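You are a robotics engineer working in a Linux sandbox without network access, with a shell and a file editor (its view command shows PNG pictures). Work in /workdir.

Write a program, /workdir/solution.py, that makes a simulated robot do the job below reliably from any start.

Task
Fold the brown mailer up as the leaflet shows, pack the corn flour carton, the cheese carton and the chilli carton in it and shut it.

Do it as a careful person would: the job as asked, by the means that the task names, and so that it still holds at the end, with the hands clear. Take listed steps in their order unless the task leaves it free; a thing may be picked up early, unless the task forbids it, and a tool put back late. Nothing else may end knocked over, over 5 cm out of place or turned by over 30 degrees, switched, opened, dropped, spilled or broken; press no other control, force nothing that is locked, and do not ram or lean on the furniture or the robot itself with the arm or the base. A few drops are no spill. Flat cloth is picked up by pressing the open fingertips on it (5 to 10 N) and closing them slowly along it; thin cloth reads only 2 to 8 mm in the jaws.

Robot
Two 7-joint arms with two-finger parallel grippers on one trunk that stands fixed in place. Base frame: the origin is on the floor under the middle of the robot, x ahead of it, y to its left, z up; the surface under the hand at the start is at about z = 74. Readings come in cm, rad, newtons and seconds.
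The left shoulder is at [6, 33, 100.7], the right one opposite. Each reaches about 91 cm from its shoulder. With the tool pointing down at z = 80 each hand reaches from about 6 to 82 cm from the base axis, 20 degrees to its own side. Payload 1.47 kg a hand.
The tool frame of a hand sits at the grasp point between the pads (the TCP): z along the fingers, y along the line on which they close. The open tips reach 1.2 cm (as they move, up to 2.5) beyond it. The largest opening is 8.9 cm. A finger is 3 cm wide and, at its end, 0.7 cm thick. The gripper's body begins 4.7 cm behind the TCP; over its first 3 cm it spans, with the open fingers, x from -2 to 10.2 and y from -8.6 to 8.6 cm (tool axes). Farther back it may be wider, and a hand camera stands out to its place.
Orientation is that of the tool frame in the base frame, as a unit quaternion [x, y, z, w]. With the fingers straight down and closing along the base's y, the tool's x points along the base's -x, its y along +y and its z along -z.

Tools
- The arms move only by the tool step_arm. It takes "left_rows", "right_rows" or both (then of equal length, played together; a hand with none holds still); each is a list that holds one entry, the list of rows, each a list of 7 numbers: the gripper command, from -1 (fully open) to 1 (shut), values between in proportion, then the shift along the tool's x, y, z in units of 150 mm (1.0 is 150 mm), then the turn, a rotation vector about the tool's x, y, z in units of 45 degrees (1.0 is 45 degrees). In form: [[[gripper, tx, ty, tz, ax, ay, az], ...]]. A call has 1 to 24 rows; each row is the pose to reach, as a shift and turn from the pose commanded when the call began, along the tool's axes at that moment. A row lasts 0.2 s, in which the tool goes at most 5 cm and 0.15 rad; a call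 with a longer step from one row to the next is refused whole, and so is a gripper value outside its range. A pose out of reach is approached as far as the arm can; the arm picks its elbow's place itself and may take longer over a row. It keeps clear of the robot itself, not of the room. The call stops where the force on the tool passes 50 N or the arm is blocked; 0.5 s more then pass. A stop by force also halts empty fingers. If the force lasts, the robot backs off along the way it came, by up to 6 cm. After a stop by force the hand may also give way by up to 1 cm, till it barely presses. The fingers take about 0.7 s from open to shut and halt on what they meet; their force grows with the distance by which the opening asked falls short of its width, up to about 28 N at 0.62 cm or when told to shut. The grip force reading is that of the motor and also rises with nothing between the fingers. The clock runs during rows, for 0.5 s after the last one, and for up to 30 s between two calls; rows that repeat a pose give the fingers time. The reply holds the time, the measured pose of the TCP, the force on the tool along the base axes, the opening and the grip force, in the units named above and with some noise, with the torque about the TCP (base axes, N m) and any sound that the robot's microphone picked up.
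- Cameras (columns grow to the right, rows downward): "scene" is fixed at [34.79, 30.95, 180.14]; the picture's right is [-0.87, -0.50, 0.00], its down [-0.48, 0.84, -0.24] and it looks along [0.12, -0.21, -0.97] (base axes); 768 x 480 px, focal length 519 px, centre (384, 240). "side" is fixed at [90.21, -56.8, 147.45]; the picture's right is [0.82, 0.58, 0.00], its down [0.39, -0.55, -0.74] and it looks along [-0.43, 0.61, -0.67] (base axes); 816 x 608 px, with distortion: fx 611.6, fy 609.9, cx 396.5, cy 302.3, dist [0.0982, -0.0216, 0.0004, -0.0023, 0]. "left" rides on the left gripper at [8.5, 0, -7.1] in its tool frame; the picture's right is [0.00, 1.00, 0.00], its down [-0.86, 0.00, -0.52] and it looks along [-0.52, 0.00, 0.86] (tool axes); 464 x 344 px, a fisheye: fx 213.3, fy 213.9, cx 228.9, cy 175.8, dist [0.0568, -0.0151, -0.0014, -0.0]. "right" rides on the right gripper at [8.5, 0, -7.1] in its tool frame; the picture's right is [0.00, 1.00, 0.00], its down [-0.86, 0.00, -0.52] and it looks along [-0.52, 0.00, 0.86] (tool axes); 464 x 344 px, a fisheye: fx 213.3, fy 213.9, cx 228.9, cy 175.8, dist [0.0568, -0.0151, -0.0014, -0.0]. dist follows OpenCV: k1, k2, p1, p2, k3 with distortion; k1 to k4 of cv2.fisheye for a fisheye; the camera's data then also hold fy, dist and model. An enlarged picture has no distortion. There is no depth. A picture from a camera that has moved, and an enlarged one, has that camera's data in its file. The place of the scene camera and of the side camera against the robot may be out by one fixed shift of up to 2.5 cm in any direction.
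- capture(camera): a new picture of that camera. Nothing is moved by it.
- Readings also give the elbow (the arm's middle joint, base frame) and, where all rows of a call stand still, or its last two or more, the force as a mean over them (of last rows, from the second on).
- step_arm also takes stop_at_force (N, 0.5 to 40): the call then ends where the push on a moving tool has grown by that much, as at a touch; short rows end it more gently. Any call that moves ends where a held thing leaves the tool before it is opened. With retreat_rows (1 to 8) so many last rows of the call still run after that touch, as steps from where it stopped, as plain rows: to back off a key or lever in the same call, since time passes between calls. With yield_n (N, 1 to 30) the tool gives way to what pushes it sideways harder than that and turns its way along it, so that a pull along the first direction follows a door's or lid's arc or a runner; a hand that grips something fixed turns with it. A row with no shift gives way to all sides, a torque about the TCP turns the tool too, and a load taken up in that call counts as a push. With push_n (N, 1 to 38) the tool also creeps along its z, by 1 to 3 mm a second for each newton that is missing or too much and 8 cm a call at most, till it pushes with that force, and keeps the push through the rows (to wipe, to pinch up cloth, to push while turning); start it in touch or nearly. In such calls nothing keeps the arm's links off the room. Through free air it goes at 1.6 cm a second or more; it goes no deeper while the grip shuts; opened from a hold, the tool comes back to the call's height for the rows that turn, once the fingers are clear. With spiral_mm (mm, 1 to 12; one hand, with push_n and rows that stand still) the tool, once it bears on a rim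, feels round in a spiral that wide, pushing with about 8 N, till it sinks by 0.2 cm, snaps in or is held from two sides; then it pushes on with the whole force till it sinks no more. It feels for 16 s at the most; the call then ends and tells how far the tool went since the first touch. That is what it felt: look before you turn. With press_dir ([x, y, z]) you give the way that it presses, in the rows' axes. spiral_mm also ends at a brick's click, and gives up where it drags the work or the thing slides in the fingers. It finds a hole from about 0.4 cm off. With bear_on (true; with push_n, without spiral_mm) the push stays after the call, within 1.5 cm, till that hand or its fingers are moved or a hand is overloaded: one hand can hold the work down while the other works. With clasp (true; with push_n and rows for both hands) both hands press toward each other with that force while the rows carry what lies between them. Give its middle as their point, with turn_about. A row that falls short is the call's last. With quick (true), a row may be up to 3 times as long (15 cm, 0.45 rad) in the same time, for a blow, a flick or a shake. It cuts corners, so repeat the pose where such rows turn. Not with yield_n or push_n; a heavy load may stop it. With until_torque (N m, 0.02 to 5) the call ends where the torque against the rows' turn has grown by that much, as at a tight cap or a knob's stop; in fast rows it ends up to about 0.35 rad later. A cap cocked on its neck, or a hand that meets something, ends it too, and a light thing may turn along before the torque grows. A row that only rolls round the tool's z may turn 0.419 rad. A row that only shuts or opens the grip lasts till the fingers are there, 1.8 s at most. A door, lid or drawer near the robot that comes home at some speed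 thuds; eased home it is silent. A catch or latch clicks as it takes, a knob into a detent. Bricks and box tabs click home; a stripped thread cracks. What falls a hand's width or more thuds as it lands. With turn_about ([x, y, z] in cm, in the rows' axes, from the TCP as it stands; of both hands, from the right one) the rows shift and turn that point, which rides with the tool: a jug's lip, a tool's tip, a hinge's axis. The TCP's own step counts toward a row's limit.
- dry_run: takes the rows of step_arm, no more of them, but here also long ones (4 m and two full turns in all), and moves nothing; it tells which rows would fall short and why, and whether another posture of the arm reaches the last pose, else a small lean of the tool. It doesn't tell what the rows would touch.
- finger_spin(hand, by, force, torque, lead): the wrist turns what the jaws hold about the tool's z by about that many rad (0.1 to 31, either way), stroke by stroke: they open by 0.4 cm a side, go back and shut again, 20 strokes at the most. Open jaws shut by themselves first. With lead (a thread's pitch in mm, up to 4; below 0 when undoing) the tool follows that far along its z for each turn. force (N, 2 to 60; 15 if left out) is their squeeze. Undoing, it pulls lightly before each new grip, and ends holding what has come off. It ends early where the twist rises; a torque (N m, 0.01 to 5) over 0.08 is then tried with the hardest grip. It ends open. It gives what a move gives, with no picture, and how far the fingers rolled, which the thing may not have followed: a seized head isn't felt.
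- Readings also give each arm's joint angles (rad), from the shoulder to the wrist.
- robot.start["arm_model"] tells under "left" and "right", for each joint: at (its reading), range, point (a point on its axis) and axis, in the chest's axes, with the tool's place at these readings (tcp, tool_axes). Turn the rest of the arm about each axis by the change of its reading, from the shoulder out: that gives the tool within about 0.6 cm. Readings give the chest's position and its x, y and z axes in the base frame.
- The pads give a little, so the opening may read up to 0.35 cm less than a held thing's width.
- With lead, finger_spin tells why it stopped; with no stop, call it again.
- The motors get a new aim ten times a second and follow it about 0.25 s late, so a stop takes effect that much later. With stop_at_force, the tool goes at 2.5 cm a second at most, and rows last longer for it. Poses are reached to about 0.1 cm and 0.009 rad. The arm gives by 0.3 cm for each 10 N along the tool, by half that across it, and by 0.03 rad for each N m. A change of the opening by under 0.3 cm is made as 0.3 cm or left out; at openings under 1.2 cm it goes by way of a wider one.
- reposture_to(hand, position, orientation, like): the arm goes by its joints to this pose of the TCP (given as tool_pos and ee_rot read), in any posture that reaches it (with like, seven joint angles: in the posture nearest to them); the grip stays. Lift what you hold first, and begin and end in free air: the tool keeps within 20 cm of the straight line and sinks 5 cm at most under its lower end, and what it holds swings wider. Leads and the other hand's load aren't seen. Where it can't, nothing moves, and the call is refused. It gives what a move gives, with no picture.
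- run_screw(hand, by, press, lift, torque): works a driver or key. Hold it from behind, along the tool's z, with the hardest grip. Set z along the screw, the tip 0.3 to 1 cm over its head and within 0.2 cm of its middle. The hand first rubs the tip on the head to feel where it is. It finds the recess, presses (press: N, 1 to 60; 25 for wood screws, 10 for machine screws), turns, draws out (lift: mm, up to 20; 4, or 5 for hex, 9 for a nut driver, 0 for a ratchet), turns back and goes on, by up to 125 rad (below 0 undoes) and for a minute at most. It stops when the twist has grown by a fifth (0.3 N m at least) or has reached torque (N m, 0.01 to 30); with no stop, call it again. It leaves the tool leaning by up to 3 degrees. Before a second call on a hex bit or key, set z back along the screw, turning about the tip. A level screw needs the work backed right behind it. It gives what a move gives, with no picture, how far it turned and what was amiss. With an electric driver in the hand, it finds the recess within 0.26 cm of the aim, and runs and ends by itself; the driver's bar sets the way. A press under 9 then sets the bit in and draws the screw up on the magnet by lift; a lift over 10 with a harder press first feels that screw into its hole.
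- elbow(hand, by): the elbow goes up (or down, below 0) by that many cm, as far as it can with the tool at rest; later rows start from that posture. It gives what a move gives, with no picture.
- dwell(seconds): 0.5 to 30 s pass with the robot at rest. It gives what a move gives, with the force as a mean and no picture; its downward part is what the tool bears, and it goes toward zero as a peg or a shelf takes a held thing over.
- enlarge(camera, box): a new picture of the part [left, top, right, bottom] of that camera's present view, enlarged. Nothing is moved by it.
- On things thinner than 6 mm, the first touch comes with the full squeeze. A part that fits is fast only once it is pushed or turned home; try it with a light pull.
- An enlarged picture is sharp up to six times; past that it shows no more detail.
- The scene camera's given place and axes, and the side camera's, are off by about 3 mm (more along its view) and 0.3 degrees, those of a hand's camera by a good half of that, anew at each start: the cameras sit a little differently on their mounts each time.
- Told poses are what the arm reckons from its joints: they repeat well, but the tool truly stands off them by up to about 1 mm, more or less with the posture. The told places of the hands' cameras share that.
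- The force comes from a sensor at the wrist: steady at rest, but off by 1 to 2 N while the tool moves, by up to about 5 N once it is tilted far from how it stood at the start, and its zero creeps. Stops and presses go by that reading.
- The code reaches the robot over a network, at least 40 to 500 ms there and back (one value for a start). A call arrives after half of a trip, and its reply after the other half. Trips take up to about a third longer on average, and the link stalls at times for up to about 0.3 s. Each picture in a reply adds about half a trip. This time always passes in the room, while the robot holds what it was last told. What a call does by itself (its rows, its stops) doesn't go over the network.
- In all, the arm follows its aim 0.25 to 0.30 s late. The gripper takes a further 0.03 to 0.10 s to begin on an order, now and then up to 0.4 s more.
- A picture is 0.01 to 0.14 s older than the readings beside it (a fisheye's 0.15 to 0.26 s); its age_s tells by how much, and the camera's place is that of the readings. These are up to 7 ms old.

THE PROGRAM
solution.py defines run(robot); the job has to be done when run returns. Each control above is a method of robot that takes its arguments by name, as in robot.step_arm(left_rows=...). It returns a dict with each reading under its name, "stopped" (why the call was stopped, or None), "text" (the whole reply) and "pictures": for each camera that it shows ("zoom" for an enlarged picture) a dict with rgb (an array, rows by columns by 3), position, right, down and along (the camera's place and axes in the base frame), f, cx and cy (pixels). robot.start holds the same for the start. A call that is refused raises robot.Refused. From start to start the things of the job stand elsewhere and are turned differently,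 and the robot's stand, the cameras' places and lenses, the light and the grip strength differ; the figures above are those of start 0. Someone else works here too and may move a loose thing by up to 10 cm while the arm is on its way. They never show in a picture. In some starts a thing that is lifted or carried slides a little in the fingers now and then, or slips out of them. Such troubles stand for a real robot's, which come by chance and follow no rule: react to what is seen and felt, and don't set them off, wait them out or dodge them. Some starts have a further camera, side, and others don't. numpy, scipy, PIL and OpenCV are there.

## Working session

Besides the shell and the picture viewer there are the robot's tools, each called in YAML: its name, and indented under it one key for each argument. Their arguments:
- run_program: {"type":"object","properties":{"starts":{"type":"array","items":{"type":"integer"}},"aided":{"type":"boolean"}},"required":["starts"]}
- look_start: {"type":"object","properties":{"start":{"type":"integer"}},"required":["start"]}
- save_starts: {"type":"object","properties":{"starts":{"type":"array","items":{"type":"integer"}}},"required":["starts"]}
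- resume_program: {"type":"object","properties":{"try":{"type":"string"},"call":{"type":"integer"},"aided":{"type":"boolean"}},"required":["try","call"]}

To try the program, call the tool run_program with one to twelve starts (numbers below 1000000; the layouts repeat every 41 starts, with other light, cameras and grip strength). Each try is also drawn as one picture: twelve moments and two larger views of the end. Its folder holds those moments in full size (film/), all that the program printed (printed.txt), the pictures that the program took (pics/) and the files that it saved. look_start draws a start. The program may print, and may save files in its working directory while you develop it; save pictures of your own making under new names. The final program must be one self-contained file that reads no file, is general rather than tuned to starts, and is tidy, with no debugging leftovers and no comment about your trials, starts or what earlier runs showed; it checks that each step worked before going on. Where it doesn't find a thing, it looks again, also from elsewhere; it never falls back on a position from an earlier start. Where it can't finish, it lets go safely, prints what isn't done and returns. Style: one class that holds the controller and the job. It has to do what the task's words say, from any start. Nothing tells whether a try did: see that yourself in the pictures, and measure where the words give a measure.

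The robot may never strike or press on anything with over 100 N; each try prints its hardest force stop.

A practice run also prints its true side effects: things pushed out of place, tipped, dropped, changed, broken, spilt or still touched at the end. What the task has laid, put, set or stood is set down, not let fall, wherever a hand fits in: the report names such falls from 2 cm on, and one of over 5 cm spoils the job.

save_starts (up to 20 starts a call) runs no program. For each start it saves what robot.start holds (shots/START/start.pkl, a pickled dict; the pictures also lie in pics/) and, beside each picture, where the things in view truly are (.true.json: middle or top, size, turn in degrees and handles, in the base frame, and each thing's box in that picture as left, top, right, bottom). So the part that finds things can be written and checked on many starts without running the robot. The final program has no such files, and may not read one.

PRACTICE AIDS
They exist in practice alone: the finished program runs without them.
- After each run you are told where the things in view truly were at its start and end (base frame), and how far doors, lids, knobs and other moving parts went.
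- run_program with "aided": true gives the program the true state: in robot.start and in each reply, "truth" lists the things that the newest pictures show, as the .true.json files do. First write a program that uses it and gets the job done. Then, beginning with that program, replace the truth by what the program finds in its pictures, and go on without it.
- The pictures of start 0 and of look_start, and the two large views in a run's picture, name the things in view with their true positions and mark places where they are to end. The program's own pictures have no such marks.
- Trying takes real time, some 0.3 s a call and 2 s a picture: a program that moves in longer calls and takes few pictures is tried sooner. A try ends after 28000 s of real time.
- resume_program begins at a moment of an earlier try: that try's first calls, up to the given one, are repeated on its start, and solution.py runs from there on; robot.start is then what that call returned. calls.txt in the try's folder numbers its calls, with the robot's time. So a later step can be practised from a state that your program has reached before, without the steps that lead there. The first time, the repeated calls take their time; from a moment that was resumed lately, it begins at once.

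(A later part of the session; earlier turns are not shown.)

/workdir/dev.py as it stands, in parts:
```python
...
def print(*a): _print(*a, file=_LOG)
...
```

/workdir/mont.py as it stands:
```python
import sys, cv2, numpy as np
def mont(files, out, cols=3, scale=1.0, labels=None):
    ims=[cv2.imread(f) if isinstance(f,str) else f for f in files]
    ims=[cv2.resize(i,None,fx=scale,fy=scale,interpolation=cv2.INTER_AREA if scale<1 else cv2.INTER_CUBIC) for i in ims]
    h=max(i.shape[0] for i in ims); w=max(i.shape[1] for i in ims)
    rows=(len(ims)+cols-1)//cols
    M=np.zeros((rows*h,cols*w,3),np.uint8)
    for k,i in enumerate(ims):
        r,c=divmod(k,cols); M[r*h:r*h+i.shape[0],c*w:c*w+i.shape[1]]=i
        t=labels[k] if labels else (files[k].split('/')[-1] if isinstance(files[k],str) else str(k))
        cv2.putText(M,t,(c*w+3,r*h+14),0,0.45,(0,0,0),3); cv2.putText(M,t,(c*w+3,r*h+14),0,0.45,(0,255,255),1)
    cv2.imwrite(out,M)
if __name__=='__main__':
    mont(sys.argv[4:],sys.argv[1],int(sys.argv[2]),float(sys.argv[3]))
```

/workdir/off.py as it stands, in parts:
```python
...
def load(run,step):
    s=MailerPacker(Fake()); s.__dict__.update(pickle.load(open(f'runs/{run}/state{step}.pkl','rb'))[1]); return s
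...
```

run_program:
  starts: [20,21,22,23]

```text
start 20: the program ran to its end; ended at 897 s after 434 calls; force stops 0; side effects: none; picture: runs/087_start20/film.png
truly, at the start (base frame, cm): brown mailer middle [45.1, -1.8, 74.1], turned 7.0 degrees; corn flour carton middle [30.1, 51.0, 75.0], turned -58.0 degrees; brown mailer inside top [45.0, -1.4, 74.3], turned 7.0 degrees; cheese carton middle [28.6, -25.9, 74.9], turned 111.0 degrees; chilli carton middle [37.6, -23.9, 74.9], turned -122.0 degrees; brown mailer lid middle [42.6, 17.2, 74.1], turned to 0.0 degrees (shut 90.0, open 0.0); brown mailer tuck flap middle [41.4, 26.3, 74.1], turned to -0.0 degrees (shut 90.0, open 0.0); brown mailer front wall middle [46.3, -11.3, 74.1], turned to 0.0 degrees (shut 90.0, open 0.0); brown mailer back wall middle [43.9, 7.8, 74.1], turned to -0.0 degrees (shut 90.0, open 0.0); brown mailer left lid wing middle [30.6, 15.7, 74.1], turned to 0.0 degrees (shut 90.0, open 0.0); brown mailer right lid wing middle [54.6, 18.9, 74.1], turned to 0.0 degrees (shut 90.0, open 0.0); brown mailer left front ear middle [33.1, -13.0, 74.1], turned to -0.0 degrees (shut 90.0, open 0.0); brown mailer left back ear middle [30.6, 5.9, 74.1], turned to 0.0 degrees (shut 90.0, open 0.0); brown mailer right back ear middle [57.1, 9.4, 74.1], turned to 0.0 degrees (shut 90.0, open 0.0); brown mailer left outer wall middle [31.1, -3.6, 74.1], turned to 0.0 degrees (shut 90.0, open 0.0); brown mailer right front ear middle [59.6, -9.5, 74.1], turned to -0.0 degrees (shut 90.0, open 0.0)
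truly, at the end (base frame, cm): brown mailer middle [44.8, -3.7, 74.1], turned -85.0 degrees; corn flour carton middle [44.6, 2.5, 75.3], turned -177.0 degrees; brown mailer inside top [45.2, -3.7, 74.3], turned -85.0 degrees; cheese carton middle [45.3, -10.4, 75.2], turned -175.0 degrees; chilli carton middle [45.2, -4.4, 75.2], turned 4.0 degrees; brown mailer left wall top middle [43.9, 6.7, 80.7], turned to 89.8 degrees (shut 90.0, open 0.0); brown mailer right wall top middle [45.7, -14.2, 80.7], turned to 89.9 degrees (shut 90.0, open 0.0); brown mailer left outer wall middle [43.9, 7.1, 77.4], turned to 89.6 degrees (shut 90.0, open 0.0); brown mailer right outer wall middle [45.7, -14.6, 77.4], turned to 89.6 degrees (shut 90.0, open 0.0); brown mailer left front ear middle [40.4, 6.4, 77.3], turned to 89.6 degrees (shut 90.0, open 0.0); brown mailer right front ear middle [42.2, -14.5, 77.3], turned to 89.6 degrees (shut 90.0, open 0.0); brown mailer left lid wing middle [44.0, 6.0, 78.0], turned to 89.1 degrees (shut 90.0, open 0.0); brown mailer right lid wing middle [45.7, -13.4, 78.0], turned to 89.1 degrees (shut 90.0, open 0.0); brown mailer left inner wall middle [44.0, 6.4, 77.5], turned to 89.6 degrees (shut 90.0, open 0.0); brown mailer right inner wall middle [45.7, -13.8, 77.5], turned to 89.5 degrees (shut 90.0, open 0.0); brown mailer left back ear middle [47.4, 7.0, 77.2], turned to 89.6 degrees (shut 90.0, open 0.0)
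truly, parts that move: brown mailer lid turns from 90 (shut) to 0 (open) degrees: 0 at the start, -19 to 91 on the way, 90.9 at the end; brown mailer tuck flap turns from 90 (shut) to 0 (open) degrees: -0 at the start, -0 to 124.2 on the way, 88.7 at the end; brown mailer front wall turns from 90 (shut) to 0 (open) degrees: 0 at the start, 0 to 137.1 on the way, 89.2 at the end; brown mailer back wall turns from 90 (shut) to 0 (open) degrees: -0 at the start, -0 to 137.2 on the way, 91.2 at the end; brown mailer left lid wing turns from 90 (shut) to 0 (open) degrees: 0 at the start, -0.9 to 164.9 on the way, 89.1 at the end; brown mailer right lid wing turns from 90 (shut) to 0 (open) degrees: 0 at the start, -1.2 to 166.8 on the way, 89.1 at the end; brown mailer left front ear turns from 90 (shut) to 0 (open) degrees: -0 at the start, -5.5 to 167.8 on the way, 89.6 at the end; brown mailer left back ear turns from 90 (shut) to 0 (open) degrees: 0 at the start, -4.3 to 165.1 on the way, 89.6 at the end
The mailer is folded, packed and shut.

start 21: the program ran to its end; ended at 621 s after 229 calls; force stops 0; side effects: none; picture: runs/087_start21/film.png
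truly, at the start (base frame, cm): brown mailer middle [43.4, 8.5, 74.1], turned -95.0 degrees; corn flour carton middle [53.0, 48.7, 75.0], turned -103.0 degrees; brown mailer inside top [43.8, 8.4, 74.3], turned -95.0 degrees; cheese carton middle [41.3, -23.8, 74.9], turned 79.0 degrees; chilli carton middle [58.2, -18.0, 74.9], turned -39.0 degrees; brown mailer right inner wall middle [41.4, -12.6, 74.1], turned to 0.0 degrees (shut 90.0, open 0.0); brown mailer right wall top middle [41.7, -9.1, 74.1], turned to 0.0 degrees (shut 90.0, open 0.0); brown mailer right outer wall middle [42.1, -5.6, 74.1], turned to 0.0 degrees (shut 90.0, open 0.0); brown mailer left inner wall middle [45.4, 29.6, 74.1], turned to 0.0 degrees (shut 90.0, open 0.0); brown mailer left wall top middle [45.1, 26.1, 74.1], turned to 0.0 degrees (shut 90.0, open 0.0); brown mailer right back ear middle [51.6, -5.7, 74.1], turned to 0.0 degrees (shut 90.0, open 0.0); brown mailer left outer wall middle [44.7, 22.5, 74.1], turned to 0.0 degrees (shut 90.0, open 0.0); brown mailer left front ear middle [35.2, 22.7, 74.1], turned to -0.0 degrees (shut 90.0, open 0.0); brown mailer right front ear middle [32.7, -3.9, 74.1], turned to -0.0 degrees (shut 90.0, open 0.0); brown mailer left back ear middle [54.2, 20.9, 74.1], turned to 0.0 degrees (shut 90.0, open 0.0); brown mailer right lid wing middle [61.4, -5.4, 74.1], turned to 0.0 degrees (shut 90.0, open 0.0)
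truly, at the end (base frame, cm): brown mailer middle [45.0, -3.4, 74.1], turned -91.0 degrees; corn flour carton middle [53.0, 48.7, 75.0], turned -103.0 degrees; brown mailer inside top [45.4, -3.4, 74.3], turned -91.0 degrees; cheese carton middle [41.2, -39.0, 74.9], turned 160.0 degrees; chilli carton middle [59.2, -39.1, 74.9], turned -20.0 degrees; brown mailer right wall top middle [44.9, -13.9, 80.7], turned to 88.9 degrees (shut 90.0, open 0.0); brown mailer right lid wing middle [51.8, -15.6, 87.0], turned to 1.2 degrees (shut 90.0, open 0.0); brown mailer left lid wing middle [52.3, 8.6, 87.0], turned to -1.0 degrees (shut 90.0, open 0.0); brown mailer right inner wall middle [44.9, -13.5, 77.5], turned to 90.5 degrees (shut 90.0, open 0.0); brown mailer right outer wall middle [44.9, -14.2, 77.4], turned to 89.6 degrees (shut 90.0, open 0.0); brown mailer right back ear middle [48.5, -14.0, 77.4], turned to 89.5 degrees (shut 90.0, open 0.0); brown mailer right front ear middle [41.2, -13.9, 77.4], turned to 89.6 degrees (shut 90.0, open 0.0); brown mailer left back ear middle [49.1, 8.2, 77.4], turned to 65.8 degrees (shut 90.0, open 0.0); brown mailer left front ear middle [41.2, 8.5, 77.3], turned to 61.9 degrees (shut 90.0, open 0.0); brown mailer left outer wall middle [45.2, 10.7, 74.6], turned to 8.0 degrees (shut 90.0, open 0.0); brown mailer lid middle [52.0, -3.5, 86.9], turned to -0.5 degrees (shut 90.0, open 0.0)
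truly, parts that move: brown mailer right inner wall turns from 90 (shut) to 0 (open) degrees: 0 at the start, -0.1 to 109.9 on the way, 90.5 at the end; brown mailer right wall top turns from 90 (shut) to 0 (open) degrees: 0 at the start, 0 to 98.7 on the way, 88.9 at the end; brown mailer right outer wall turns from 90 (shut) to 0 (open) degrees: 0 at the start, 0 to 96.7 on the way, 89.6 at the end; brown mailer left inner wall turns from 90 (shut) to 0 (open) degrees: 0 at the start, -1.7 to 6.3 on the way, -1.4 at the end; brown mailer left wall top turns from 90 (shut) to 0 (open) degrees: 0 at the start, -2.1 to 7.1 on the way, -1.4 at the end; brown mailer right back ear turns from 90 (shut) to 0 (open) degrees: 0 at the start, -5.1 to 155.6 on the way, 89.5 at the end; brown mailer left outer wall turns from 90 (shut) to 0 (open) degrees: 0 at the start, 0 to 91.1 on the way, 8 at the end; brown mailer left front ear turns from 90 (shut) to 0 (open) degrees: -0 at the start, -1.2 to 172 on the way, 61.9 at the end
Gave up: the left side wall could not be gripped. Not done: rolling the left side wall, packing the corn flour, packing the cheese, packing the chilli, folding the tuck and the wings, shutting the lid.

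start 22: the program ran to its end; ended at 522 s after 233 calls; force stops 0; side effects: none; picture: runs/087_start22/film.png
truly, at the start (base frame, cm): brown mailer middle [47.8, -0.3, 74.1], turned -108.0 degrees; corn flour carton middle [52.5, 39.2, 75.0], turned -171.0 degrees; brown mailer inside top [48.2, -0.5, 74.3], turned -108.0 degrees; cheese carton middle [41.1, -32.6, 74.9], turned -60.0 degrees; chilli carton middle [58.6, -37.4, 74.9], turned -129.0 degrees; brown mailer left front ear middle [43.0, 15.3, 74.1], turned to -0.0 degrees (shut 90.0, open 0.0); brown mailer left outer wall middle [52.2, 13.0, 74.1], turned to 0.0 degrees (shut 90.0, open 0.0); brown mailer left wall top middle [53.4, 16.4, 74.1], turned to 0.0 degrees (shut 90.0, open 0.0); brown mailer left inner wall middle [54.5, 19.8, 74.1], turned to 0.0 degrees (shut 90.0, open 0.0); brown mailer front wall middle [38.7, 2.7, 74.1], turned to 0.0 degrees (shut 90.0, open 0.0); brown mailer right inner wall middle [41.1, -20.5, 74.1], turned to 0.0 degrees (shut 90.0, open 0.0); brown mailer right wall top middle [42.3, -17.1, 74.1], turned to 0.0 degrees (shut 90.0, open 0.0); brown mailer right outer wall middle [43.4, -13.7, 74.1], turned to 0.0 degrees (shut 90.0, open 0.0); brown mailer left back ear middle [61.0, 9.4, 74.1], turned to 0.0 degrees (shut 90.0, open 0.0); brown mailer right back ear middle [52.6, -16.0, 74.1], turned to 0.0 degrees (shut 90.0, open 0.0); brown mailer right front ear middle [34.6, -10.0, 74.1], turned to -0.0 degrees (shut 90.0, open 0.0)
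truly, at the end (base frame, cm): brown mailer middle [45.2, -2.5, 74.1], turned -92.0 degrees; corn flour carton middle [52.5, 39.2, 75.0], turned -171.0 degrees; brown mailer inside top [45.6, -2.5, 74.3], turned -92.0 degrees; cheese carton middle [41.8, -39.1, 74.9], turned -20.0 degrees; chilli carton middle [57.8, -39.0, 74.9], turned -20.0 degrees; brown mailer right wall top middle [45.0, -13.0, 80.7], turned to 85.0 degrees (shut 90.0, open 0.0); brown mailer right lid wing middle [52.1, -14.8, 87.0], turned to 1.3 degrees (shut 90.0, open 0.0); brown mailer left lid wing middle [52.8, 9.5, 87.0], turned to -1.2 degrees (shut 90.0, open 0.0); brown mailer right inner wall middle [45.0, -12.6, 77.5], turned to 94.3 degrees (shut 90.0, open 0.0); brown mailer right outer wall middle [45.0, -13.3, 77.4], turned to 89.6 degrees (shut 90.0, open 0.0); brown mailer right back ear middle [48.6, -13.1, 77.4], turned to 89.5 degrees (shut 90.0, open 0.0); brown mailer right front ear middle [41.3, -12.9, 77.4], turned to 89.5 degrees (shut 90.0, open 0.0); brown mailer left back ear middle [49.5, 9.2, 77.4], turned to 63.9 degrees (shut 90.0, open 0.0); brown mailer left front ear middle [41.5, 9.6, 77.4], turned to 60.1 degrees (shut 90.0, open 0.0); brown mailer left outer wall middle [45.6, 11.6, 74.7], turned to 9.3 degrees (shut 90.0, open 0.0); brown mailer lid middle [52.4, -2.7, 86.9], turned to -1.5 degrees (shut 90.0, open 0.0)
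truly, parts that move: brown mailer left front ear turns from 90 (shut) to 0 (open) degrees: -0 at the start, -0 to 170 on the way, 60.1 at the end; brown mailer left outer wall turns from 90 (shut) to 0 (open) degrees: 0 at the start, 0 to 90.5 on the way, 9.3 at the end; brown mailer left wall top turns from 90 (shut) to 0 (open) degrees: 0 at the start, -1.6 to 7 on the way, -1.4 at the end; brown mailer left inner wall turns from 90 (shut) to 0 (open) degrees: 0 at the start, -1.3 to 6.2 on the way, -1.3 at the end; brown mailer front wall turns from 90 (shut) to 0 (open) degrees: 0 at the start, 0 to 132 on the way, 86.4 at the end; brown mailer right inner wall turns from 90 (shut) to 0 (open) degrees: 0 at the start, 0 to 110.8 on the way, 94.3 at the end; brown mailer right wall top turns from 90 (shut) to 0 (open) degrees: 0 at the start, 0 to 86.8 on the way, 85 at the end; brown mailer right outer wall turns from 90 (shut) to 0 (open) degrees: 0 at the start, 0 to 96.7 on the way, 89.6 at the end
Gave up: the left side wall could not be gripped. Not done: rolling the left side wall, packing the corn flour, packing the cheese, packing the chilli, folding the tuck and the wings, shutting the lid.

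start 23: the program ran to its end; ended at 797 s after 353 calls; force stops 0; side effects: none; picture: runs/087_start23/film.png
truly, at the start (base frame, cm): brown mailer middle [47.3, -11.7, 74.1], turned -64.0 degrees; corn flour carton middle [44.7, 26.7, 75.0], turned -73.0 degrees; brown mailer inside top [47.7, -11.5, 74.3], turned -64.0 degrees; cheese carton middle [43.5, -41.3, 74.9], turned -55.0 degrees; chilli carton middle [71.1, -39.4, 74.9], turned 139.0 degrees; brown mailer left back ear middle [50.2, 4.5, 74.1], turned to 0.0 degrees (shut 90.0, open 0.0); brown mailer right front ear middle [44.5, -27.9, 74.1], turned to -0.0 degrees (shut 90.0, open 0.0); brown mailer left lid wing middle [59.5, 7.5, 74.1], turned to 0.0 degrees (shut 90.0, open 0.0); brown mailer left wall top middle [39.7, 4.2, 74.1], turned to 0.0 degrees (shut 90.0, open 0.0); brown mailer left inner wall middle [38.2, 7.4, 74.1], turned to 0.0 degrees (shut 90.0, open 0.0); brown mailer left outer wall middle [41.2, 1.0, 74.1], turned to 0.0 degrees (shut 90.0, open 0.0); brown mailer right inner wall middle [56.5, -30.9, 74.1], turned to 0.0 degrees (shut 90.0, open 0.0); brown mailer right wall top middle [54.9, -27.7, 74.1], turned to 0.0 degrees (shut 90.0, open 0.0); brown mailer right outer wall middle [53.4, -24.4, 74.1], turned to 0.0 degrees (shut 90.0, open 0.0); brown mailer back wall middle [56.0, -7.5, 74.1], turned to -0.0 degrees (shut 90.0, open 0.0); brown mailer lid middle [64.6, -3.5, 74.1], turned to -0.0 degrees (shut 90.0, open 0.0)
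truly, at the end (base frame, cm): brown mailer middle [44.8, -4.7, 74.1], turned -84.0 degrees; corn flour carton middle [43.7, 1.5, 75.3], turned -174.0 degrees; brown mailer inside top [45.2, -4.7, 74.3], turned -84.0 degrees; cheese carton middle [46.3, -11.3, 75.2], turned 13.0 degrees; chilli carton middle [45.7, -5.3, 75.2], turned -174.0 degrees; brown mailer left wall top middle [43.6, 5.7, 80.6], turned to 91.0 degrees (shut 90.0, open 0.0); brown mailer right wall top middle [46.0, -15.2, 80.7], turned to 89.5 degrees (shut 90.0, open 0.0); brown mailer left outer wall middle [43.6, 6.1, 77.4], turned to 89.6 degrees (shut 90.0, open 0.0); brown mailer right outer wall middle [46.0, -15.5, 77.4], turned to 89.6 degrees (shut 90.0, open 0.0); brown mailer left lid wing middle [43.7, 5.0, 78.0], turned to 89.1 degrees (shut 90.0, open 0.0); brown mailer right front ear middle [42.4, -15.6, 77.3], turned to 89.6 degrees (shut 90.0, open 0.0); brown mailer right lid wing middle [45.9, -14.4, 78.0], turned to 89.1 degrees (shut 90.0, open 0.0); brown mailer left front ear middle [40.0, 5.3, 77.3], turned to 89.6 degrees (shut 90.0, open 0.0); brown mailer left inner wall middle [43.6, 5.4, 77.4], turned to 88.4 degrees (shut 90.0, open 0.0); brown mailer right inner wall middle [45.9, -14.8, 77.5], turned to 89.9 degrees (shut 90.0, open 0.0); brown mailer left back ear middle [47.0, 6.1, 77.2], turned to 89.6 degrees (shut 90.0, open 0.0)
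truly, parts that move: brown mailer left back ear turns from 90 (shut) to 0 (open) degrees: 0 at the start, -5.6 to 167.9 on the way, 89.6 at the end; brown mailer right front ear turns from 90 (shut) to 0 (open) degrees: -0 at the start, -5 to 167.3 on the way, 89.6 at the end; brown mailer left lid wing turns from 90 (shut) to 0 (open) degrees: 0 at the start, -1.2 to 166 on the way, 89.1 at the end; brown mailer left wall top turns from 90 (shut) to 0 (open) degrees: 0 at the start, -0.1 to 99.4 on the way, 91 at the end; brown mailer left inner wall turns from 90 (shut) to 0 (open) degrees: 0 at the start, 0 to 108.4 on the way, 88.4 at the end; brown mailer left outer wall turns from 90 (shut) to 0 (open) degrees: 0 at the start, -0.1 to 91.4 on the way, 89.6 at the end; brown mailer right inner wall turns from 90 (shut) to 0 (open) degrees: 0 at the start, -0.1 to 108.9 on the way, 89.9 at the end; brown mailer right wall top turns from 90 (shut) to 0 (open) degrees: 0 at the start, 0 to 98.3 on the way, 89.5 at the end
The mailer is folded, packed and shut.
```

View /workdir/runs/087_start21/film.png

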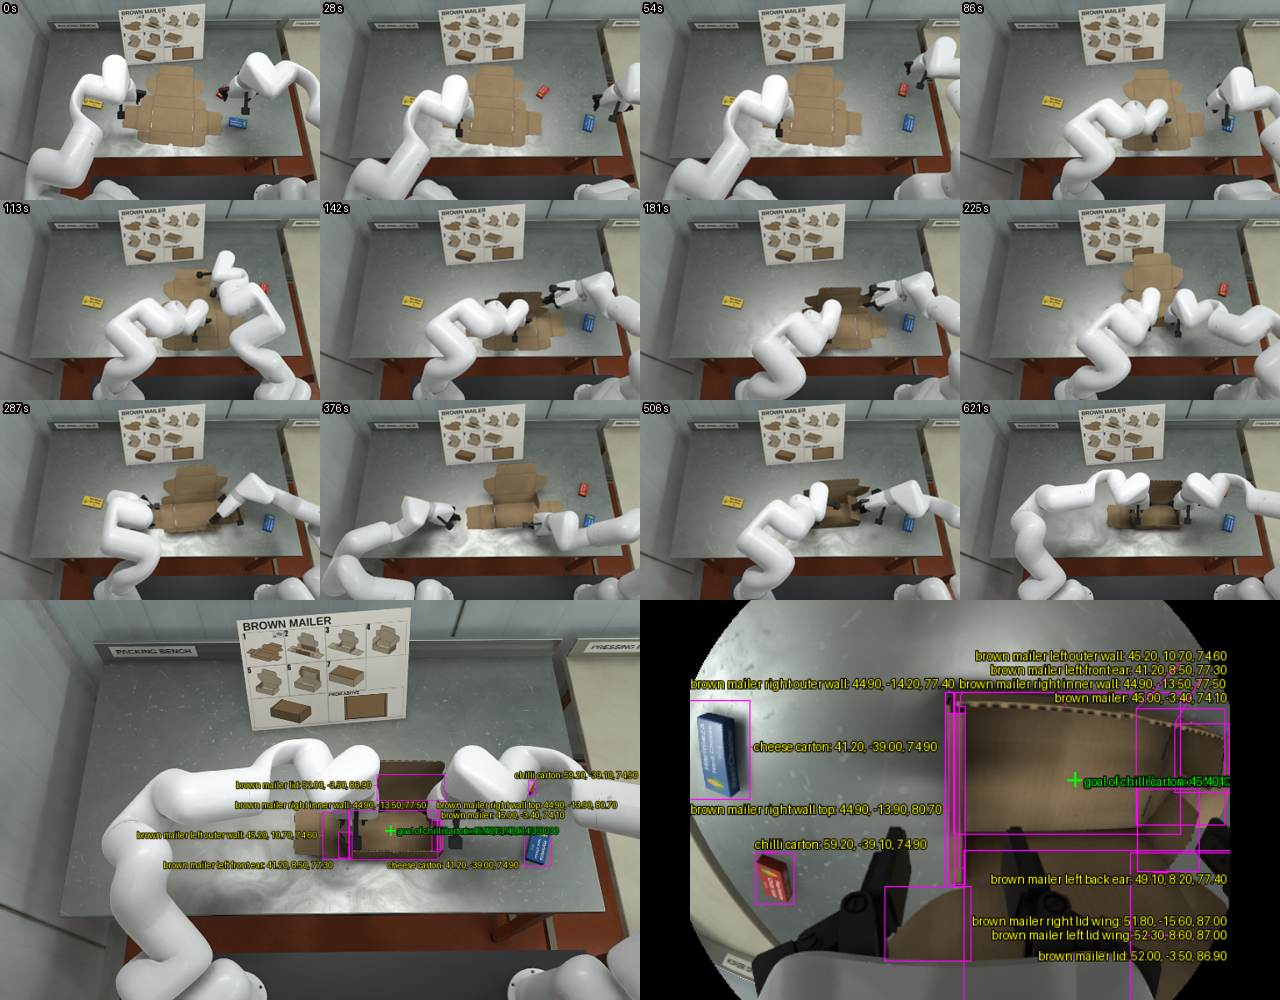

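```bash
cd /workdir; ls runs/087_start21 runs/087_start21/pics | head -80; tail -75 runs/087_start22/calls.txt | cut -c1-200; cat dev.py
```

```text
runs/087_start21:
calls.txt
film
film.png
pics
printed.txt
solution.py

runs/087_start21/pics:
000_left.json
000_left.png
000_right.json
000_right.png
000_scene.json
000_scene.png
000_side.json
000_side.png
002_left.json
002_left.png
003_right.json
003_right.png
006_right.json
006_right.png
018_right.json
018_right.png
020_right.json
020_right.png
032_right.json
032_right.png
033_left.json
033_left.png
035_right.json
035_right.png
042_left.json
042_left.png
043_right.json
043_right.png
050_left.json
050_left.png
051_right.json
051_right.png
058_right.json
058_right.png
088_left.json
088_left.png
099_left.json
099_left.png
107_right.json
107_right.png
111_left.json
111_left.png
112_right.json
112_right.png
118_left.json
118_left.png
119_right.json
119_right.png
123_right.json
123_right.png
136_right.json
136_right.png
147_right.json
147_right.png
154_right.json
154_right.png
161_right.json
161_right.png
162_right.json
162_right.png
168_left.json
168_left.png
175_left.json
175_left.png
182_left.json
182_left.png
195_left.json
195_left.png
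200_left.json
200_left.png
203_right.json
159 340.2 s step_arm
160 341.5 s step_arm
161 344.7 s step_arm
162 348.4 s step_arm
163 350.8 s step_arm
164 350.9 s capture
165 352.7 s step_arm
166 354.1 s step_arm
167 357.5 s step_arm
168 357.6 s capture
169 362.6 s step_arm
170 366.8 s step_arm
171 366.9 s capture
172 371.2 s step_arm
173 372.4 s step_arm
174 373.9 s step_arm
175 375.3 s step_arm
176 378.6 s step_arm
177 382.2 s step_arm
178 384.6 s step_arm
179 384.8 s capture
180 388.9 s step_arm
181 391.9 s step_arm
182 394.0 s step_arm
183 395.3 s elbow
184 396.9 s step_arm
185 398.9 s step_arm
186 400.9 s step_arm
187 403.0 s step_arm
188 428.2 s step_arm
189 429.7 s step_arm
190 431.1 s step_arm
191 437.3 s step_arm
192 438.4 s step_arm
193 439.6 s step_arm
194 440.7 s step_arm
195 441.9 s step_arm
196 443.0 s step_arm
197 449.0 s step_arm
198 450.1 s step_arm
199 452.0 s step_arm
200 453.0 s step_arm
201 454.8 s step_arm
202 456.4 s step_arm
203 457.7 s step_arm
204 459.1 s step_arm
205 459.9 s step_arm
206 462.6 s step_arm
207 464.0 s step_arm
208 465.9 s step_arm
209 467.9 s step_arm
210 470.0 s step_arm
211 473.2 s step_arm
212 476.7 s step_arm
213 480.1 s step_arm
214 482.6 s step_arm
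215 483.6 s step_arm
216 485.1 s step_arm
217 486.9 s step_arm
218 490.4 s step_arm
219 491.6 s reposture_to
220 491.7 s capture
221 495.6 s step_arm
222 499.6 s step_arm
223 502.7 s step_arm
224 504.7 s step_arm
225 506.1 s elbow
226 508.6 s step_arm
227 509.8 s step_arm
228 511.2 s step_arm
229 514.9 s step_arm
230 516.7 s step_arm
231 518.4 s step_arm
232 520.2 s step_arm
233 521.9 s step_arm
import pickle, base64, sys, traceback, time
np.set_printoptions(precision=1, suppress=True, linewidth=200)
_LOG = open('log.txt', 'w', buffering=1)
_print = print
def print(*a): _print(*a, file=_LOG)
def _ab(n): return ''.join(w[0] for w in n.split()).upper()
def corner(s, hand):
    m = s.robot.start['arm_model'][hand] if 'arm_model' in s.robot.start else None
    if m is None: return abs(s.reading[hand + '_elbow'][1]) + 6
    q = s.reading[hand + '_joint angles']; R = np.eye(3); t = np.zeros(3)
    for k in range(4):
        p = np.array(m['point'][k]); r = Rotation.from_rotvec(np.array(m['axis'][k]) * (q[k] - m['at'][k])).as_matrix(); t = t + R @ (p - r @ p); R = R @ r
    return abs((R @ (np.array(m['point'][4]) + 34.25 * np.array(m['axis'][4]) * np.sign(np.dot(np.subtract(m['point'][3], m['point'][4]), m['axis'][4]))) + t)[1])
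class Spy:
    def __init__(s, robot, base): s.r = robot; s.n = base; s.T = {}; s.start = robot.start; s.Refused = robot.Refused; s.fresh = {}; s.t = 0
    def __getattr__(s, k):
        f = getattr(s.r, k)
        def call(**kw):
            r = f(**kw); s.n += 1; s.t = r.get('time_s', s.t)
            if k == 'capture':
                for t in r.get('truth') or []:
                    n = t['name'].replace('brown mailer ', ''); s.T[n] = s.fresh[n] = t
            return r
        return call
class Dev(MailerPacker):
    STATE = ('clicks', 'pose', 'angles', 'loose', 'edge', 'cartons', 'grey', 'jaws', 'table', 'picked_at')
    def truth(s):
        f = s.robot.fresh; s.robot.fresh = {}; m = s.robot.T.get('brown mailer')
        if not m: return ''
        return f"M{m['centre'][0]},{m['centre'][1]},{m['yaw']:.0f}" + (f" tilt{m['tilt']}" if m['tilt'] else '') + ' ' + ' '.join(f"{_ab(n)}={t['now']:.0f}" for n, t in sorted(f.items()) if 'now' in t and abs(t['now']) > 2.4)
    def snap(s, tag):
        s.robot.fresh = {}
        for c in CAMS:
            if c in s.robot.start['pictures'] or c == 'scene': s.robot.capture(camera=c)
        print(f'  [{tag} #{s.robot.n}]', s.truth())
    def play(s, ways, *a, **o):
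        fr = sys._getframe(1)
        while fr.f_code.co_name in ('move', 'shift', 'set_jaws', 'stand_by', 'press', 'settle', 'wrapped'): fr = fr.f_back
        who = f'{fr.f_code.co_name}:{fr.f_lineno}'; step = s.robot.step_arm; notes = []
        def logged(**kw):
            r = step(**kw)
            notes.extend(l[:90] for l in r['text'].split('\n') if not l.startswith(('left_', 'right_', 'chest', 'time_s', 'left joints', 'right joints', 'stopped', 'stops so far', 'hardest press')))
            if r['stopped'] and 'changed by' not in r['stopped']: notes.append('HELD-LEFT' if 'held thing' in r['stopped'] else r['stopped'][8:110])
            return r
        s.robot.step_arm = logged
        goal = {h: p[-1] for h, p in s.interpolate(ways, 20).items()}
        try: return super().play(ways, *a, **o)
        finally:
            del s.robot.step_arm
            for h, (p, R, w) in goal.items():
                Rm = Rotation.from_quat(s.reading[h + '_ee_rot']).as_matrix(); d = np.linalg.norm(p - s.TIP * R[:, 2] - s.reading[h + '_tool_pos']); an = math.degrees(Rotation.from_matrix(R.T @ Rm).magnitude())
                if 'push_n' not in o and 'stop_at_force' not in o and (d > (1.7 if fr.f_code.co_name in ('let_up', 'seat_tabs', 'spread_sides', 'roll_in', 'start_front_crease', 'slide_aside') else .9) or an > 4): notes.append(f'SHORT {h} {d:.1f}cm {an:.0f}deg j{np.array(s.reading[h + "_joint angles"])}')
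            if s.pose is not None:
                line = f"   #{s.robot.n} {who} " + ' '.join(f"{h[0]}:{s.at(h)} F{s.force(h)} w{s.width(h)}" for h in s.HANDS if h in ways or np.linalg.norm(s.force(h)) > 3)
                far = {h: corner(s, h) for h in ways}
                if far.get('left', 0) > 62: notes.append(f"ELBOW {far['left']:.0f}")
                _FULL.write(line + ' ' + str(notes or '') + ' | ' + ' '.join(f"{h[0]}{far[h]:.0f}{np.array(s.reading[h + '_joint angles'])}" for h in ways) + '\n')
                if notes or fr.f_code.co_name in VERBOSE: print(line, notes or '')
            elif notes: print(who, notes)
            if fr.f_code.co_name in FILM: s.snap(who)
    def fit(s, *a, **k):
        r = super().fit(*a, **k); s.last = r; return r
    def locate(s, *hands, **k):
        s.robot.fresh = {}; before = dict(pose=s.pose.copy(), angles=dict(s.angles), loose=dict(s.loose), grey=s.grey)
        try: return super().locate(*hands, **k)
        finally:
            m = s.robot.T.get('brown mailer'); e = ''
            if m: e = f"err {s.pose[0] - m['centre'][0]:.1f},{s.pose[1] - m['centre'][1]:.1f},{wrap(s.pose[2] - m['yaw']):.0f}"
            pickle.dump(dict(before, truth=dict(s.robot.fresh), views=[{k: v[k] for k in v if k not in ('lit', 'hue', 'strength')} for v in s.views], hands=hands), open(f'loc{s.robot.n:04d}.pkl', 'wb'))
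            print(f"  loc#{s.robot.n} {e or s.pose} sh{s.last[1]:.2f}", ' '.join(f'{_ab(n)}~{s.angles[n]:.0f}' for n in s.loose), '|', s.truth())
    def shows_instead(s, angles):
        found = []
        for view in s.views:
            feared, hoped = (s.silhouette(view, s.mailer_faces({**s.angles, **change}), s.pose) for change in (angles, {}))
            found.extend(s.tint(view, 'card')[(cv2.erode(feared, np.ones((3, 3))) > cv2.dilate(hoped, np.ones((7, 7)))) & view['lit']])
        r = super().shows_instead(angles); print(f'     instead {_ab(list(angles)[0])} n={len(found)} m={np.mean(found or [0]):.2f}', r); return r
    def untwist(s, hand):
        j = np.array(s.reading[hand + '_joint angles']); r = super().untwist(hand)
        if r: print('  UNTWIST', hand, j, np.array(s.reading[hand + '_joint angles']))
        return r
    def reposture(s, hand, *a):
        j = np.array(s.reading[hand + '_joint angles']); n = s.robot.n; super().reposture(hand, *a)
        _FULL.write(f"   #{s.robot.n} REPOSTURE {hand} {j} -> {np.array(s.reading[hand + '_joint angles'])}\n")
        if s.robot.n == n: print('  REPOSTURE REFUSED', hand, j)
    def find_in_box(s, hand, name):
        x = super().find_in_box(hand, name); t = s.robot.T.get(name + ' carton'); m = s.robot.T['brown mailer'] if t else None
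        q = t and rot(Z, -m['yaw']) @ (np.array(t['centre']) - m['centre'])
        print(f"  inbox {name[:4]} {x if x is None else round(x * s.SIDE[hand], 1)}", f"true({q[0]:.1f},{q[1]:.1f},z{t['centre'][2]},{wrap(t['yaw'] - m['yaw'] - 90, 180):.0f})" if t else '')
        return x
    def find_carton(s, name, *a, **k):
        ok = super().find_carton(name, *a, **k); t = s.robot.T.get(name + ' carton'); q = s.cartons.get(name)
        bad = t and q is not None and (np.hypot(q[0] - t['centre'][0], q[1] - t['centre'][1]) > .7 or abs(wrap(q[2] - t['yaw'], 180)) > 5)
        if not ok or bad or 'carton' in VERBOSE or sys._getframe(1).f_code.co_name == 'find_in_box': print('  carton', name, ok, q, t and (t['centre'], t['yaw']))
        return ok
def run(robot):
    global _FULL
    _FULL = open('full.txt', 'w', buffering=1)
    s = Dev(Spy(robot, CALL)); t0 = time.time()
    if STATE: s.__dict__.update(pickle.loads(base64.b64decode(STATE)))
    for k, (name, step) in list(enumerate(s.steps()))[FIRST:LAST]:
        pickle.dump((s.robot.n, {n: s.__dict__[n] for n in s.STATE if n in s.__dict__}), open(f'state{k}.pkl', 'wb'))
        print(f'{k} {name} #{s.robot.n} t={s.robot.t:.0f} real={time.time() - t0:.0f}')
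        try: step()
        except Exception as e:
            print('FAILED', repr(e)[:300], '' if isinstance(e, RuntimeError) else traceback.format_exc()); s.snap('fail'); s.let_go(); return
        if k == 0: print('  edge', s.edge, s.pose, s.cartons)
        if k in SNAP: s.snap('end')
    print(f'DONE #{s.robot.n} t={s.robot.t:.0f} real={time.time() - t0:.0f}')
```

```bash
cd /workdir && ls runs/087_start21/pics/*.png | tail -14; ls runs/087_start22/pics/*.png | tail -10; python3 mont.py v/a.png 4 0.9 $(ls runs/087_start21/pics/*.png | tail -8) $(ls runs/087_start22/pics/*.png | tail -4); sed -n 175,229p runs/087_start21/calls.txt | tr '\n' ';'
```

```text
runs/087_start21/pics/123_right.png
runs/087_start21/pics/136_right.png
runs/087_start21/pics/147_right.png
runs/087_start21/pics/154_right.png
runs/087_start21/pics/161_right.png
runs/087_start21/pics/162_right.png
runs/087_start21/pics/168_left.png
runs/087_start21/pics/175_left.png
runs/087_start21/pics/182_left.png
runs/087_start21/pics/195_left.png
runs/087_start21/pics/200_left.png
runs/087_start21/pics/203_right.png
runs/087_start21/pics/213_right.png
runs/087_start21/pics/260_left.png
runs/087_start22/pics/167_right.png
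runs/087_start22/pics/168_right.png
runs/087_start22/pics/173_left.png
runs/087_start22/pics/180_left.png
runs/087_start22/pics/187_left.png
runs/087_start22/pics/200_left.png
runs/087_start22/pics/205_left.png
runs/087_start22/pics/208_right.png
runs/087_start22/pics/217_right.png
runs/087_start22/pics/262_left.png
175 440.4 s step_arm;176 442.8 s step_arm;177 444.3 s elbow;178 446.1 s step_arm;179 448.2 s step_arm;180 450.6 s step_arm;181 453.0 s step_arm;182 506.0 s step_arm;183 507.7 s step_arm;184 514.1 s step_arm;185 515.5 s step_arm;186 517.6 s step_arm;187 519.0 s step_arm;188 521.2 s step_arm;189 522.5 s step_arm;190 524.7 s step_arm;191 526.1 s step_arm;192 528.2 s step_arm;193 529.6 s step_arm;194 531.2 s step_arm;195 532.6 s step_arm;196 534.7 s step_arm;197 537.1 s step_arm;198 540.5 s step_arm;199 543.0 s step_arm;200 546.5 s step_arm;201 549.0 s step_arm;202 553.0 s step_arm;203 555.5 s step_arm;204 559.1 s step_arm;205 561.8 s step_arm;206 564.0 s step_arm;207 566.3 s step_arm;208 568.7 s step_arm;209 572.3 s step_arm;210 575.4 s step_arm;211 576.8 s step_arm;212 578.6 s step_arm;213 580.7 s step_arm;214 584.5 s step_arm;215 585.9 s reposture_to;216 586.3 s capture;217 590.8 s step_arm;218 595.1 s step_arm;219 598.5 s step_arm;220 600.9 s step_arm;221 602.7 s elbow;222 605.5 s step_arm;223 607.1 s step_arm;224 608.9 s step_arm;225 612.4 s step_arm;226 614.6 s step_arm;227 616.6 s step_arm;228 619.2 s step_arm;229 621.3 s step_arm;
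```

View /workdir/v/a.png

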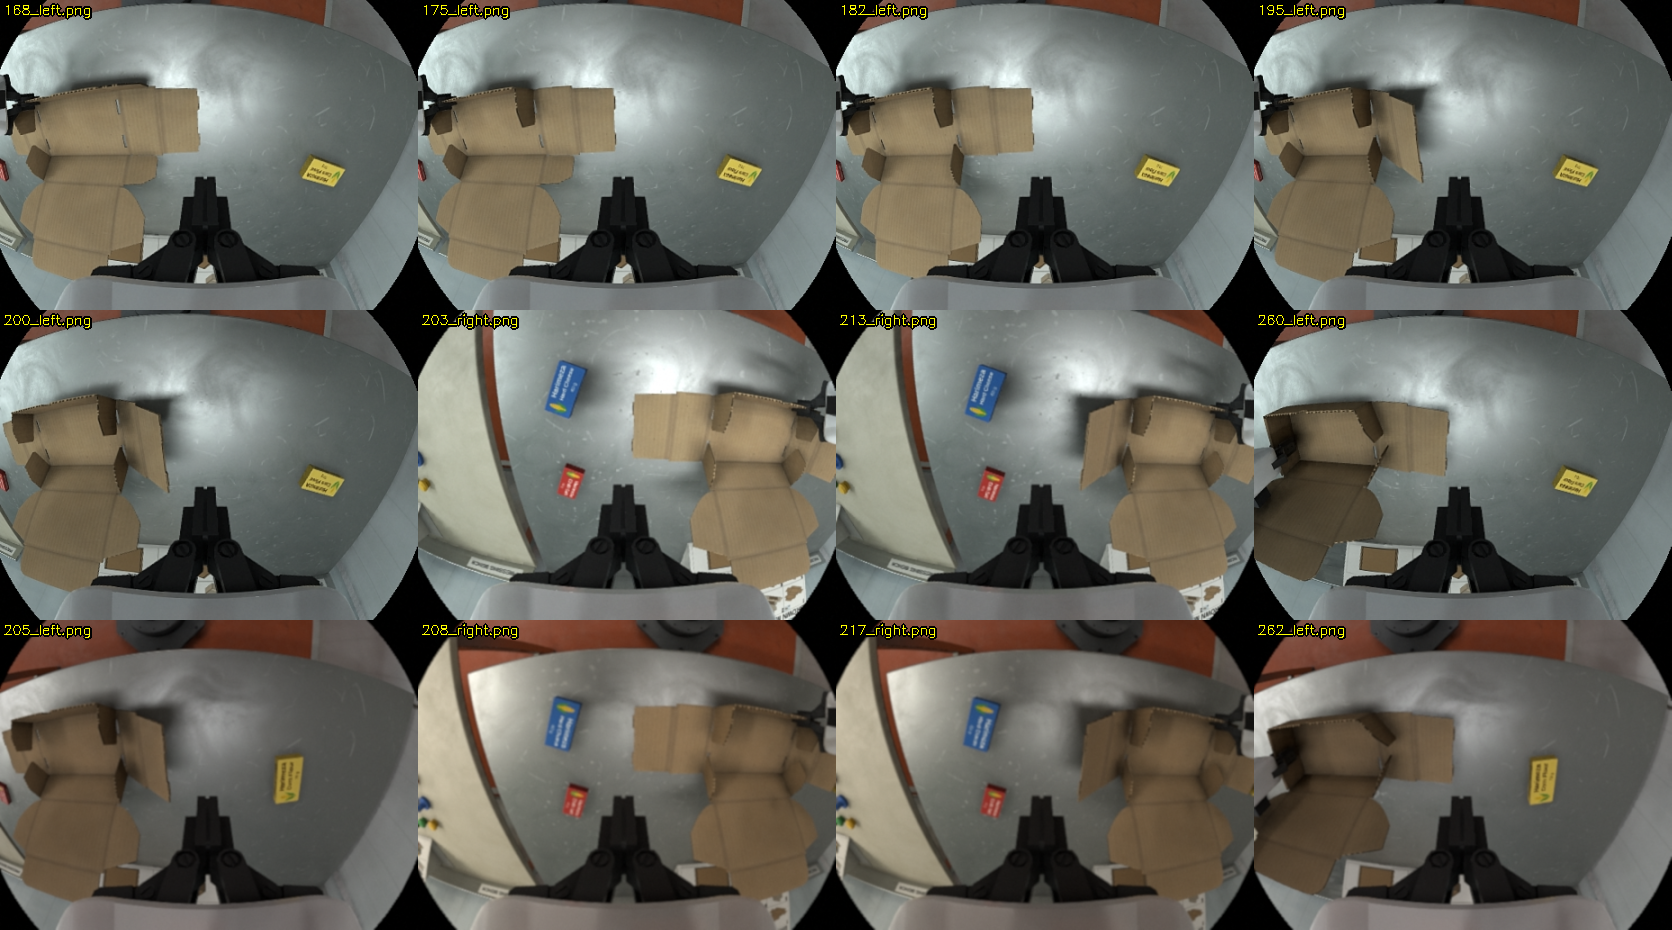

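```bash
cd /workdir && for s in 20 21 22 23; do python3 - <<E
import re
L=[l.split() for l in open('runs/087_start$s/calls.txt')]
L=[l for l in L if l[0].isdigit()]
k=[i for i,l in enumerate(L) if l[3]=='elbow'][0]
print($s,[(l[0],round(float(l[1])-float(p[1]),1),l[3][:3]) for p,l in zip(L[k-6:k+12],L[k-5:k+13])])
E
done; grep -n -A12 "clamp_ears" runs/086_start3/full.txt | head -30 | cut -c1-170; cat x15.py; python3 -c "
import pickle;print(pickle.load(open('runs/086_start3/state9.pkl','rb')))"
```

```text
20 [('215', 0.8, 'rep'), ('216', 0.1, 'cap'), ('217', 4.2, 'ste'), ('218', 3.0, 'ste'), ('219', 2.0, 'ste'), ('220', 1.0, 'elb'), ('221', 1.4, 'ste'), ('222', 1.9, 'ste'), ('223', 2.1, 'ste'), ('224', 2.0, 'ste'), ('225', 57.2, 'ste'), ('226', 1.3, 'ste'), ('227', 1.2, 'ste'), ('228', 1.0, 'ste'), ('229', 1.2, 'ste'), ('230', 1.0, 'ste'), ('231', 1.7, 'ste'), ('232', 0.9, 'ste')]
21 [('172', 1.2, 'rep'), ('173', 0.4, 'cap'), ('174', 4.7, 'ste'), ('175', 3.4, 'ste'), ('176', 2.4, 'ste'), ('177', 1.5, 'elb'), ('178', 1.8, 'ste'), ('179', 2.1, 'ste'), ('180', 2.4, 'ste'), ('181', 2.4, 'ste'), ('182', 53.0, 'ste'), ('183', 1.7, 'ste'), ('184', 6.4, 'ste'), ('185', 1.4, 'ste'), ('186', 2.1, 'ste'), ('187', 1.4, 'ste'), ('188', 2.2, 'ste'), ('189', 1.3, 'ste')]
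22 [('178', 2.4, 'ste'), ('179', 0.2, 'cap'), ('180', 4.1, 'ste'), ('181', 3.0, 'ste'), ('182', 2.1, 'ste'), ('183', 1.3, 'elb'), ('184', 1.6, 'ste'), ('185', 2.0, 'ste'), ('186', 2.0, 'ste'), ('187', 2.1, 'ste'), ('188', 25.2, 'ste'), ('189', 1.5, 'ste'), ('190', 1.4, 'ste'), ('191', 6.2, 'ste'), ('192', 1.1, 'ste'), ('193', 1.2, 'ste'), ('194', 1.1, 'ste'), ('195', 1.2, 'ste')]
23 [('154', 1.0, 'rep'), ('155', 0.2, 'cap'), ('156', 4.2, 'ste'), ('157', 3.2, 'ste'), ('158', 2.1, 'ste'), ('159', 1.0, 'elb'), ('160', 1.7, 'ste'), ('161', 1.8, 'ste'), ('162', 2.1, 'ste'), ('163', 2.1, 'ste'), ('164', 44.6, 'ste'), ('165', 1.5, 'ste'), ('166', 1.4, 'ste'), ('167', 1.7, 'ste'), ('168', 1.8, 'ste'), ('169', 1.7, 'ste'), ('170', 1.9, 'ste'), ('171', 1.2, 'ste')]
152:   #191 clamp_ears:973 l:[10.8  0.6  6.6] F[ 0.3 -0.8  0.9] w8.86 r:[ 8.6 -0.   7.2] F[ 0.2 -1.5  2.7] w6.05  | l19[ 1.2  0.3 -0.6  2.2  0.3  0.8 -1.2]
153:   #192 clamp_ears:974 l:[10.8  0.7  5.8] F[ 0.4 -0.6  4.2] w8.89 r:[ 8.6 -0.   7.2] F[ 0.1 -1.2  2.8] w6.05  | l18[ 1.2  0.3 -0.6  2.2  0.3  0.7 -1.2]
154-   #193 draw_ears:983 l:[10.4 -0.   4.4] F[-0.3 -2.  11.1] w4.65  | l18[ 1.2  0.3 -0.6  2.2  0.3  0.7 -1.2]
155-   #194 roll_in:969 l:[10.4 -0.   4.4] F[-0.7 -1.6 10.3] w4.65 r:[ 8.2 -0.   5.2] F[-0.7 -0.3  3.5] w6.37  | r60[ 1.9 -1.1 -1.8  2.4 -0.9  0.6 -2.4]
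156-   #195 ease_ears:987 l:[10.5 -0.1  4.2] F[-0.  -0.6  6.4] w5.08 r:[ 8.2 -0.   5.2] F[-0.5 -0.6  3. ] w6.37  | l18[ 1.2  0.3 -0.6  2.2  0.3  0.7 -1.2]
157-   #196 roll_in:969 l:[10.5 -0.1  4.2] F[ 0.5 -0.7  6.8] w5.11 r:[ 8.2 -0.   4.7] F[ 0.1 -1.5  2.9] w6.09  | r58[ 1.9 -1.1 -1.8  2.4 -0.9  0.6 -2.3]
158-   #197 ease_ears:987 l:[10.5 -0.1  4.3] F[ 1.3 -0.3  6.3] w5.53 r:[ 8.2 -0.   4.7] F[ 0.  -1.3  2.8] w6.09  | l18[ 1.2  0.3 -0.6  2.2  0.3  0.7 -1.2]
159-   #198 roll_in:969 l:[10.5 -0.1  4.3] F[ 0.9 -0.6  6.6] w5.53 r:[ 8.2 -0.   4.1] F[-0.3 -1.   2.8] w6.09  | r56[ 2.  -1.  -1.8  2.4 -1.   0.6 -2.3]
160-   #199 ease_ears:987 l:[10.5 -0.1  4.3] F[ 0.4 -0.8  6.8] w6.05 r:[ 8.2 -0.   4.1] F[-0.2 -0.9  2.9] w6.09  | l18[ 1.2  0.3 -0.6  2.2  0.3  0.7 -1.2]
161-   #200 roll_in:969 l:[10.5 -0.1  4.3] F[ 0.2 -0.6  6.5] w6.05 r:[ 8.2 -0.   3.7] F[-1.1 -0.9  2.3] w5.71  | r54[ 2.  -1.  -1.8  2.4 -1.   0.6 -2.2]
162-   #201 ease_ears:987 l:[10.5 -0.1  4.4] F[ 0.5 -0.3  6.7] w6.37 r:[ 8.2 -0.   3.7] F[ 0.  -1.1  2.9] w5.71  | l18[ 1.2  0.3 -0.6  2.2  0.3  0.7 -1.2]
163-   #202 roll_in:969 l:[10.5 -0.1  4.4] F[ 0.4 -0.5  6.8] w6.37 r:[ 8.4 -0.   3.2] F[-2.5 -1.   2.7] w5.35  | r53[ 2.1 -0.9 -1.8  2.4 -1.   0.7 -2.2]
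164-   #203 ease_ears:987 l:[10.5 -0.1  4.4] F[ 0.5 -1.6  7.2] w6.79 r:[ 8.4 -0.   3.2] F[-1.5 -1.3  2.4] w5.35  | l18[ 1.2  0.3 -0.6  2.2  0.3  0.7 -1.2]
165-   #204 roll_in:969 l:[10.5 -0.1  4.4] F[ 0.7 -1.4  6.7] w6.93 r:[ 8.5 -0.   2.8] F[-0.3 -0.8  3.2] w5.0  | r51[ 2.1 -0.9 -1.8  2.4 -1.   0.7 -2.1]
def st(s, h, tag):
    s.robot.fresh = {}
    want = [f'{h} {n}' for n in ('outer wall', 'wall top', 'inner wall', 'front ear', 'back ear')]
    for c in (s.OTHER[h], 'side', 'scene', h):
        s.robot.capture(camera=c); f = s.robot.fresh
        if all(n in f for n in want) and True: break
    e = s.OTHER[h]
    print(f"{tag}: w{s.width(h)} | o:{s.at(e)} F{s.force(e)} w{s.width(e)} c{s.clicks}", *[f"{_ab(n)}={f[n]['now']:.1f}" + (f"({f[n]['centre'][0]},{f[n]['centre'][2]-74:.1f})" if 'ear' in n else '') for n in want + ['front wall', 'back wall', 'left front ear', 'left back ear'] if n in f], 'M', f.get('brown mailer', {}).get('centre'))
_draw = MailerPacker.draw_ears; _seat = MailerPacker.seat_tabs; _sq = MailerPacker.squeeze_side
def draw(s, h, f):
    _draw(s, h, 5 if f == 11 else f); s.bad = f == 11
    if s.bad: s.press(h, 3, 3, (None, None, 5.6))
    st(s, s.OTHER[h], 'drawn')
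def seat(s, h):
    st(s, h, 'sq'); _seat(s, h)
Dev.draw_ears = draw; Dev.seat_tabs = seat
_ease = MailerPacker.ease_ears
Dev.ease_ears = lambda s, h, w: None if s.bad else _ease(s, h, w)
(184, {'clicks': 0, 'pose': array([ 45.81834937,  -3.82175045, -90.14890422]), 'angles': {'base': 0.0, 'front': 75, 'back': np.float64(62.99137755542522), 'lid': np.float64(0.12386534057876442), 'tuck': 0.0, 'left front ear': 85, 'left back ear': 85, 'left outer': np.float64(42.836071080449265), 'left top': 0.0, 'left inner': 0.0, 'left wing': 0.0, 'right front ear': 85, 'right back ear': 85, 'right outer': np.float64(43.43830576524065), 'right top': 0.0, 'right inner': 0.0, 'right wing': 0.0}, 'loose': {'lid': 4, 'back': 8}, 'edge': np.float64(30.0), 'cartons': {'corn flour': array([60.14517384, 32.82160759, 19.38624426]), 'cheese': array([ 47.77860758, -39.14677775, -19.74291319]), 'chilli': array([ 62.62909347, -45.46012855,   6.08103606])}, 'grey': {'left': array([-0.01802778,  0.0375495 ], dtype=float32), 'right': array([-0.06476164,  0.02776527], dtype=float32)}, 'jaws': {'left': np.float64(0.0), 'right': np.float64(0.0)}, 'table': 74.0, 'picked_at': array([59.38054899, 25.26916569, 74.7       ])})
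```

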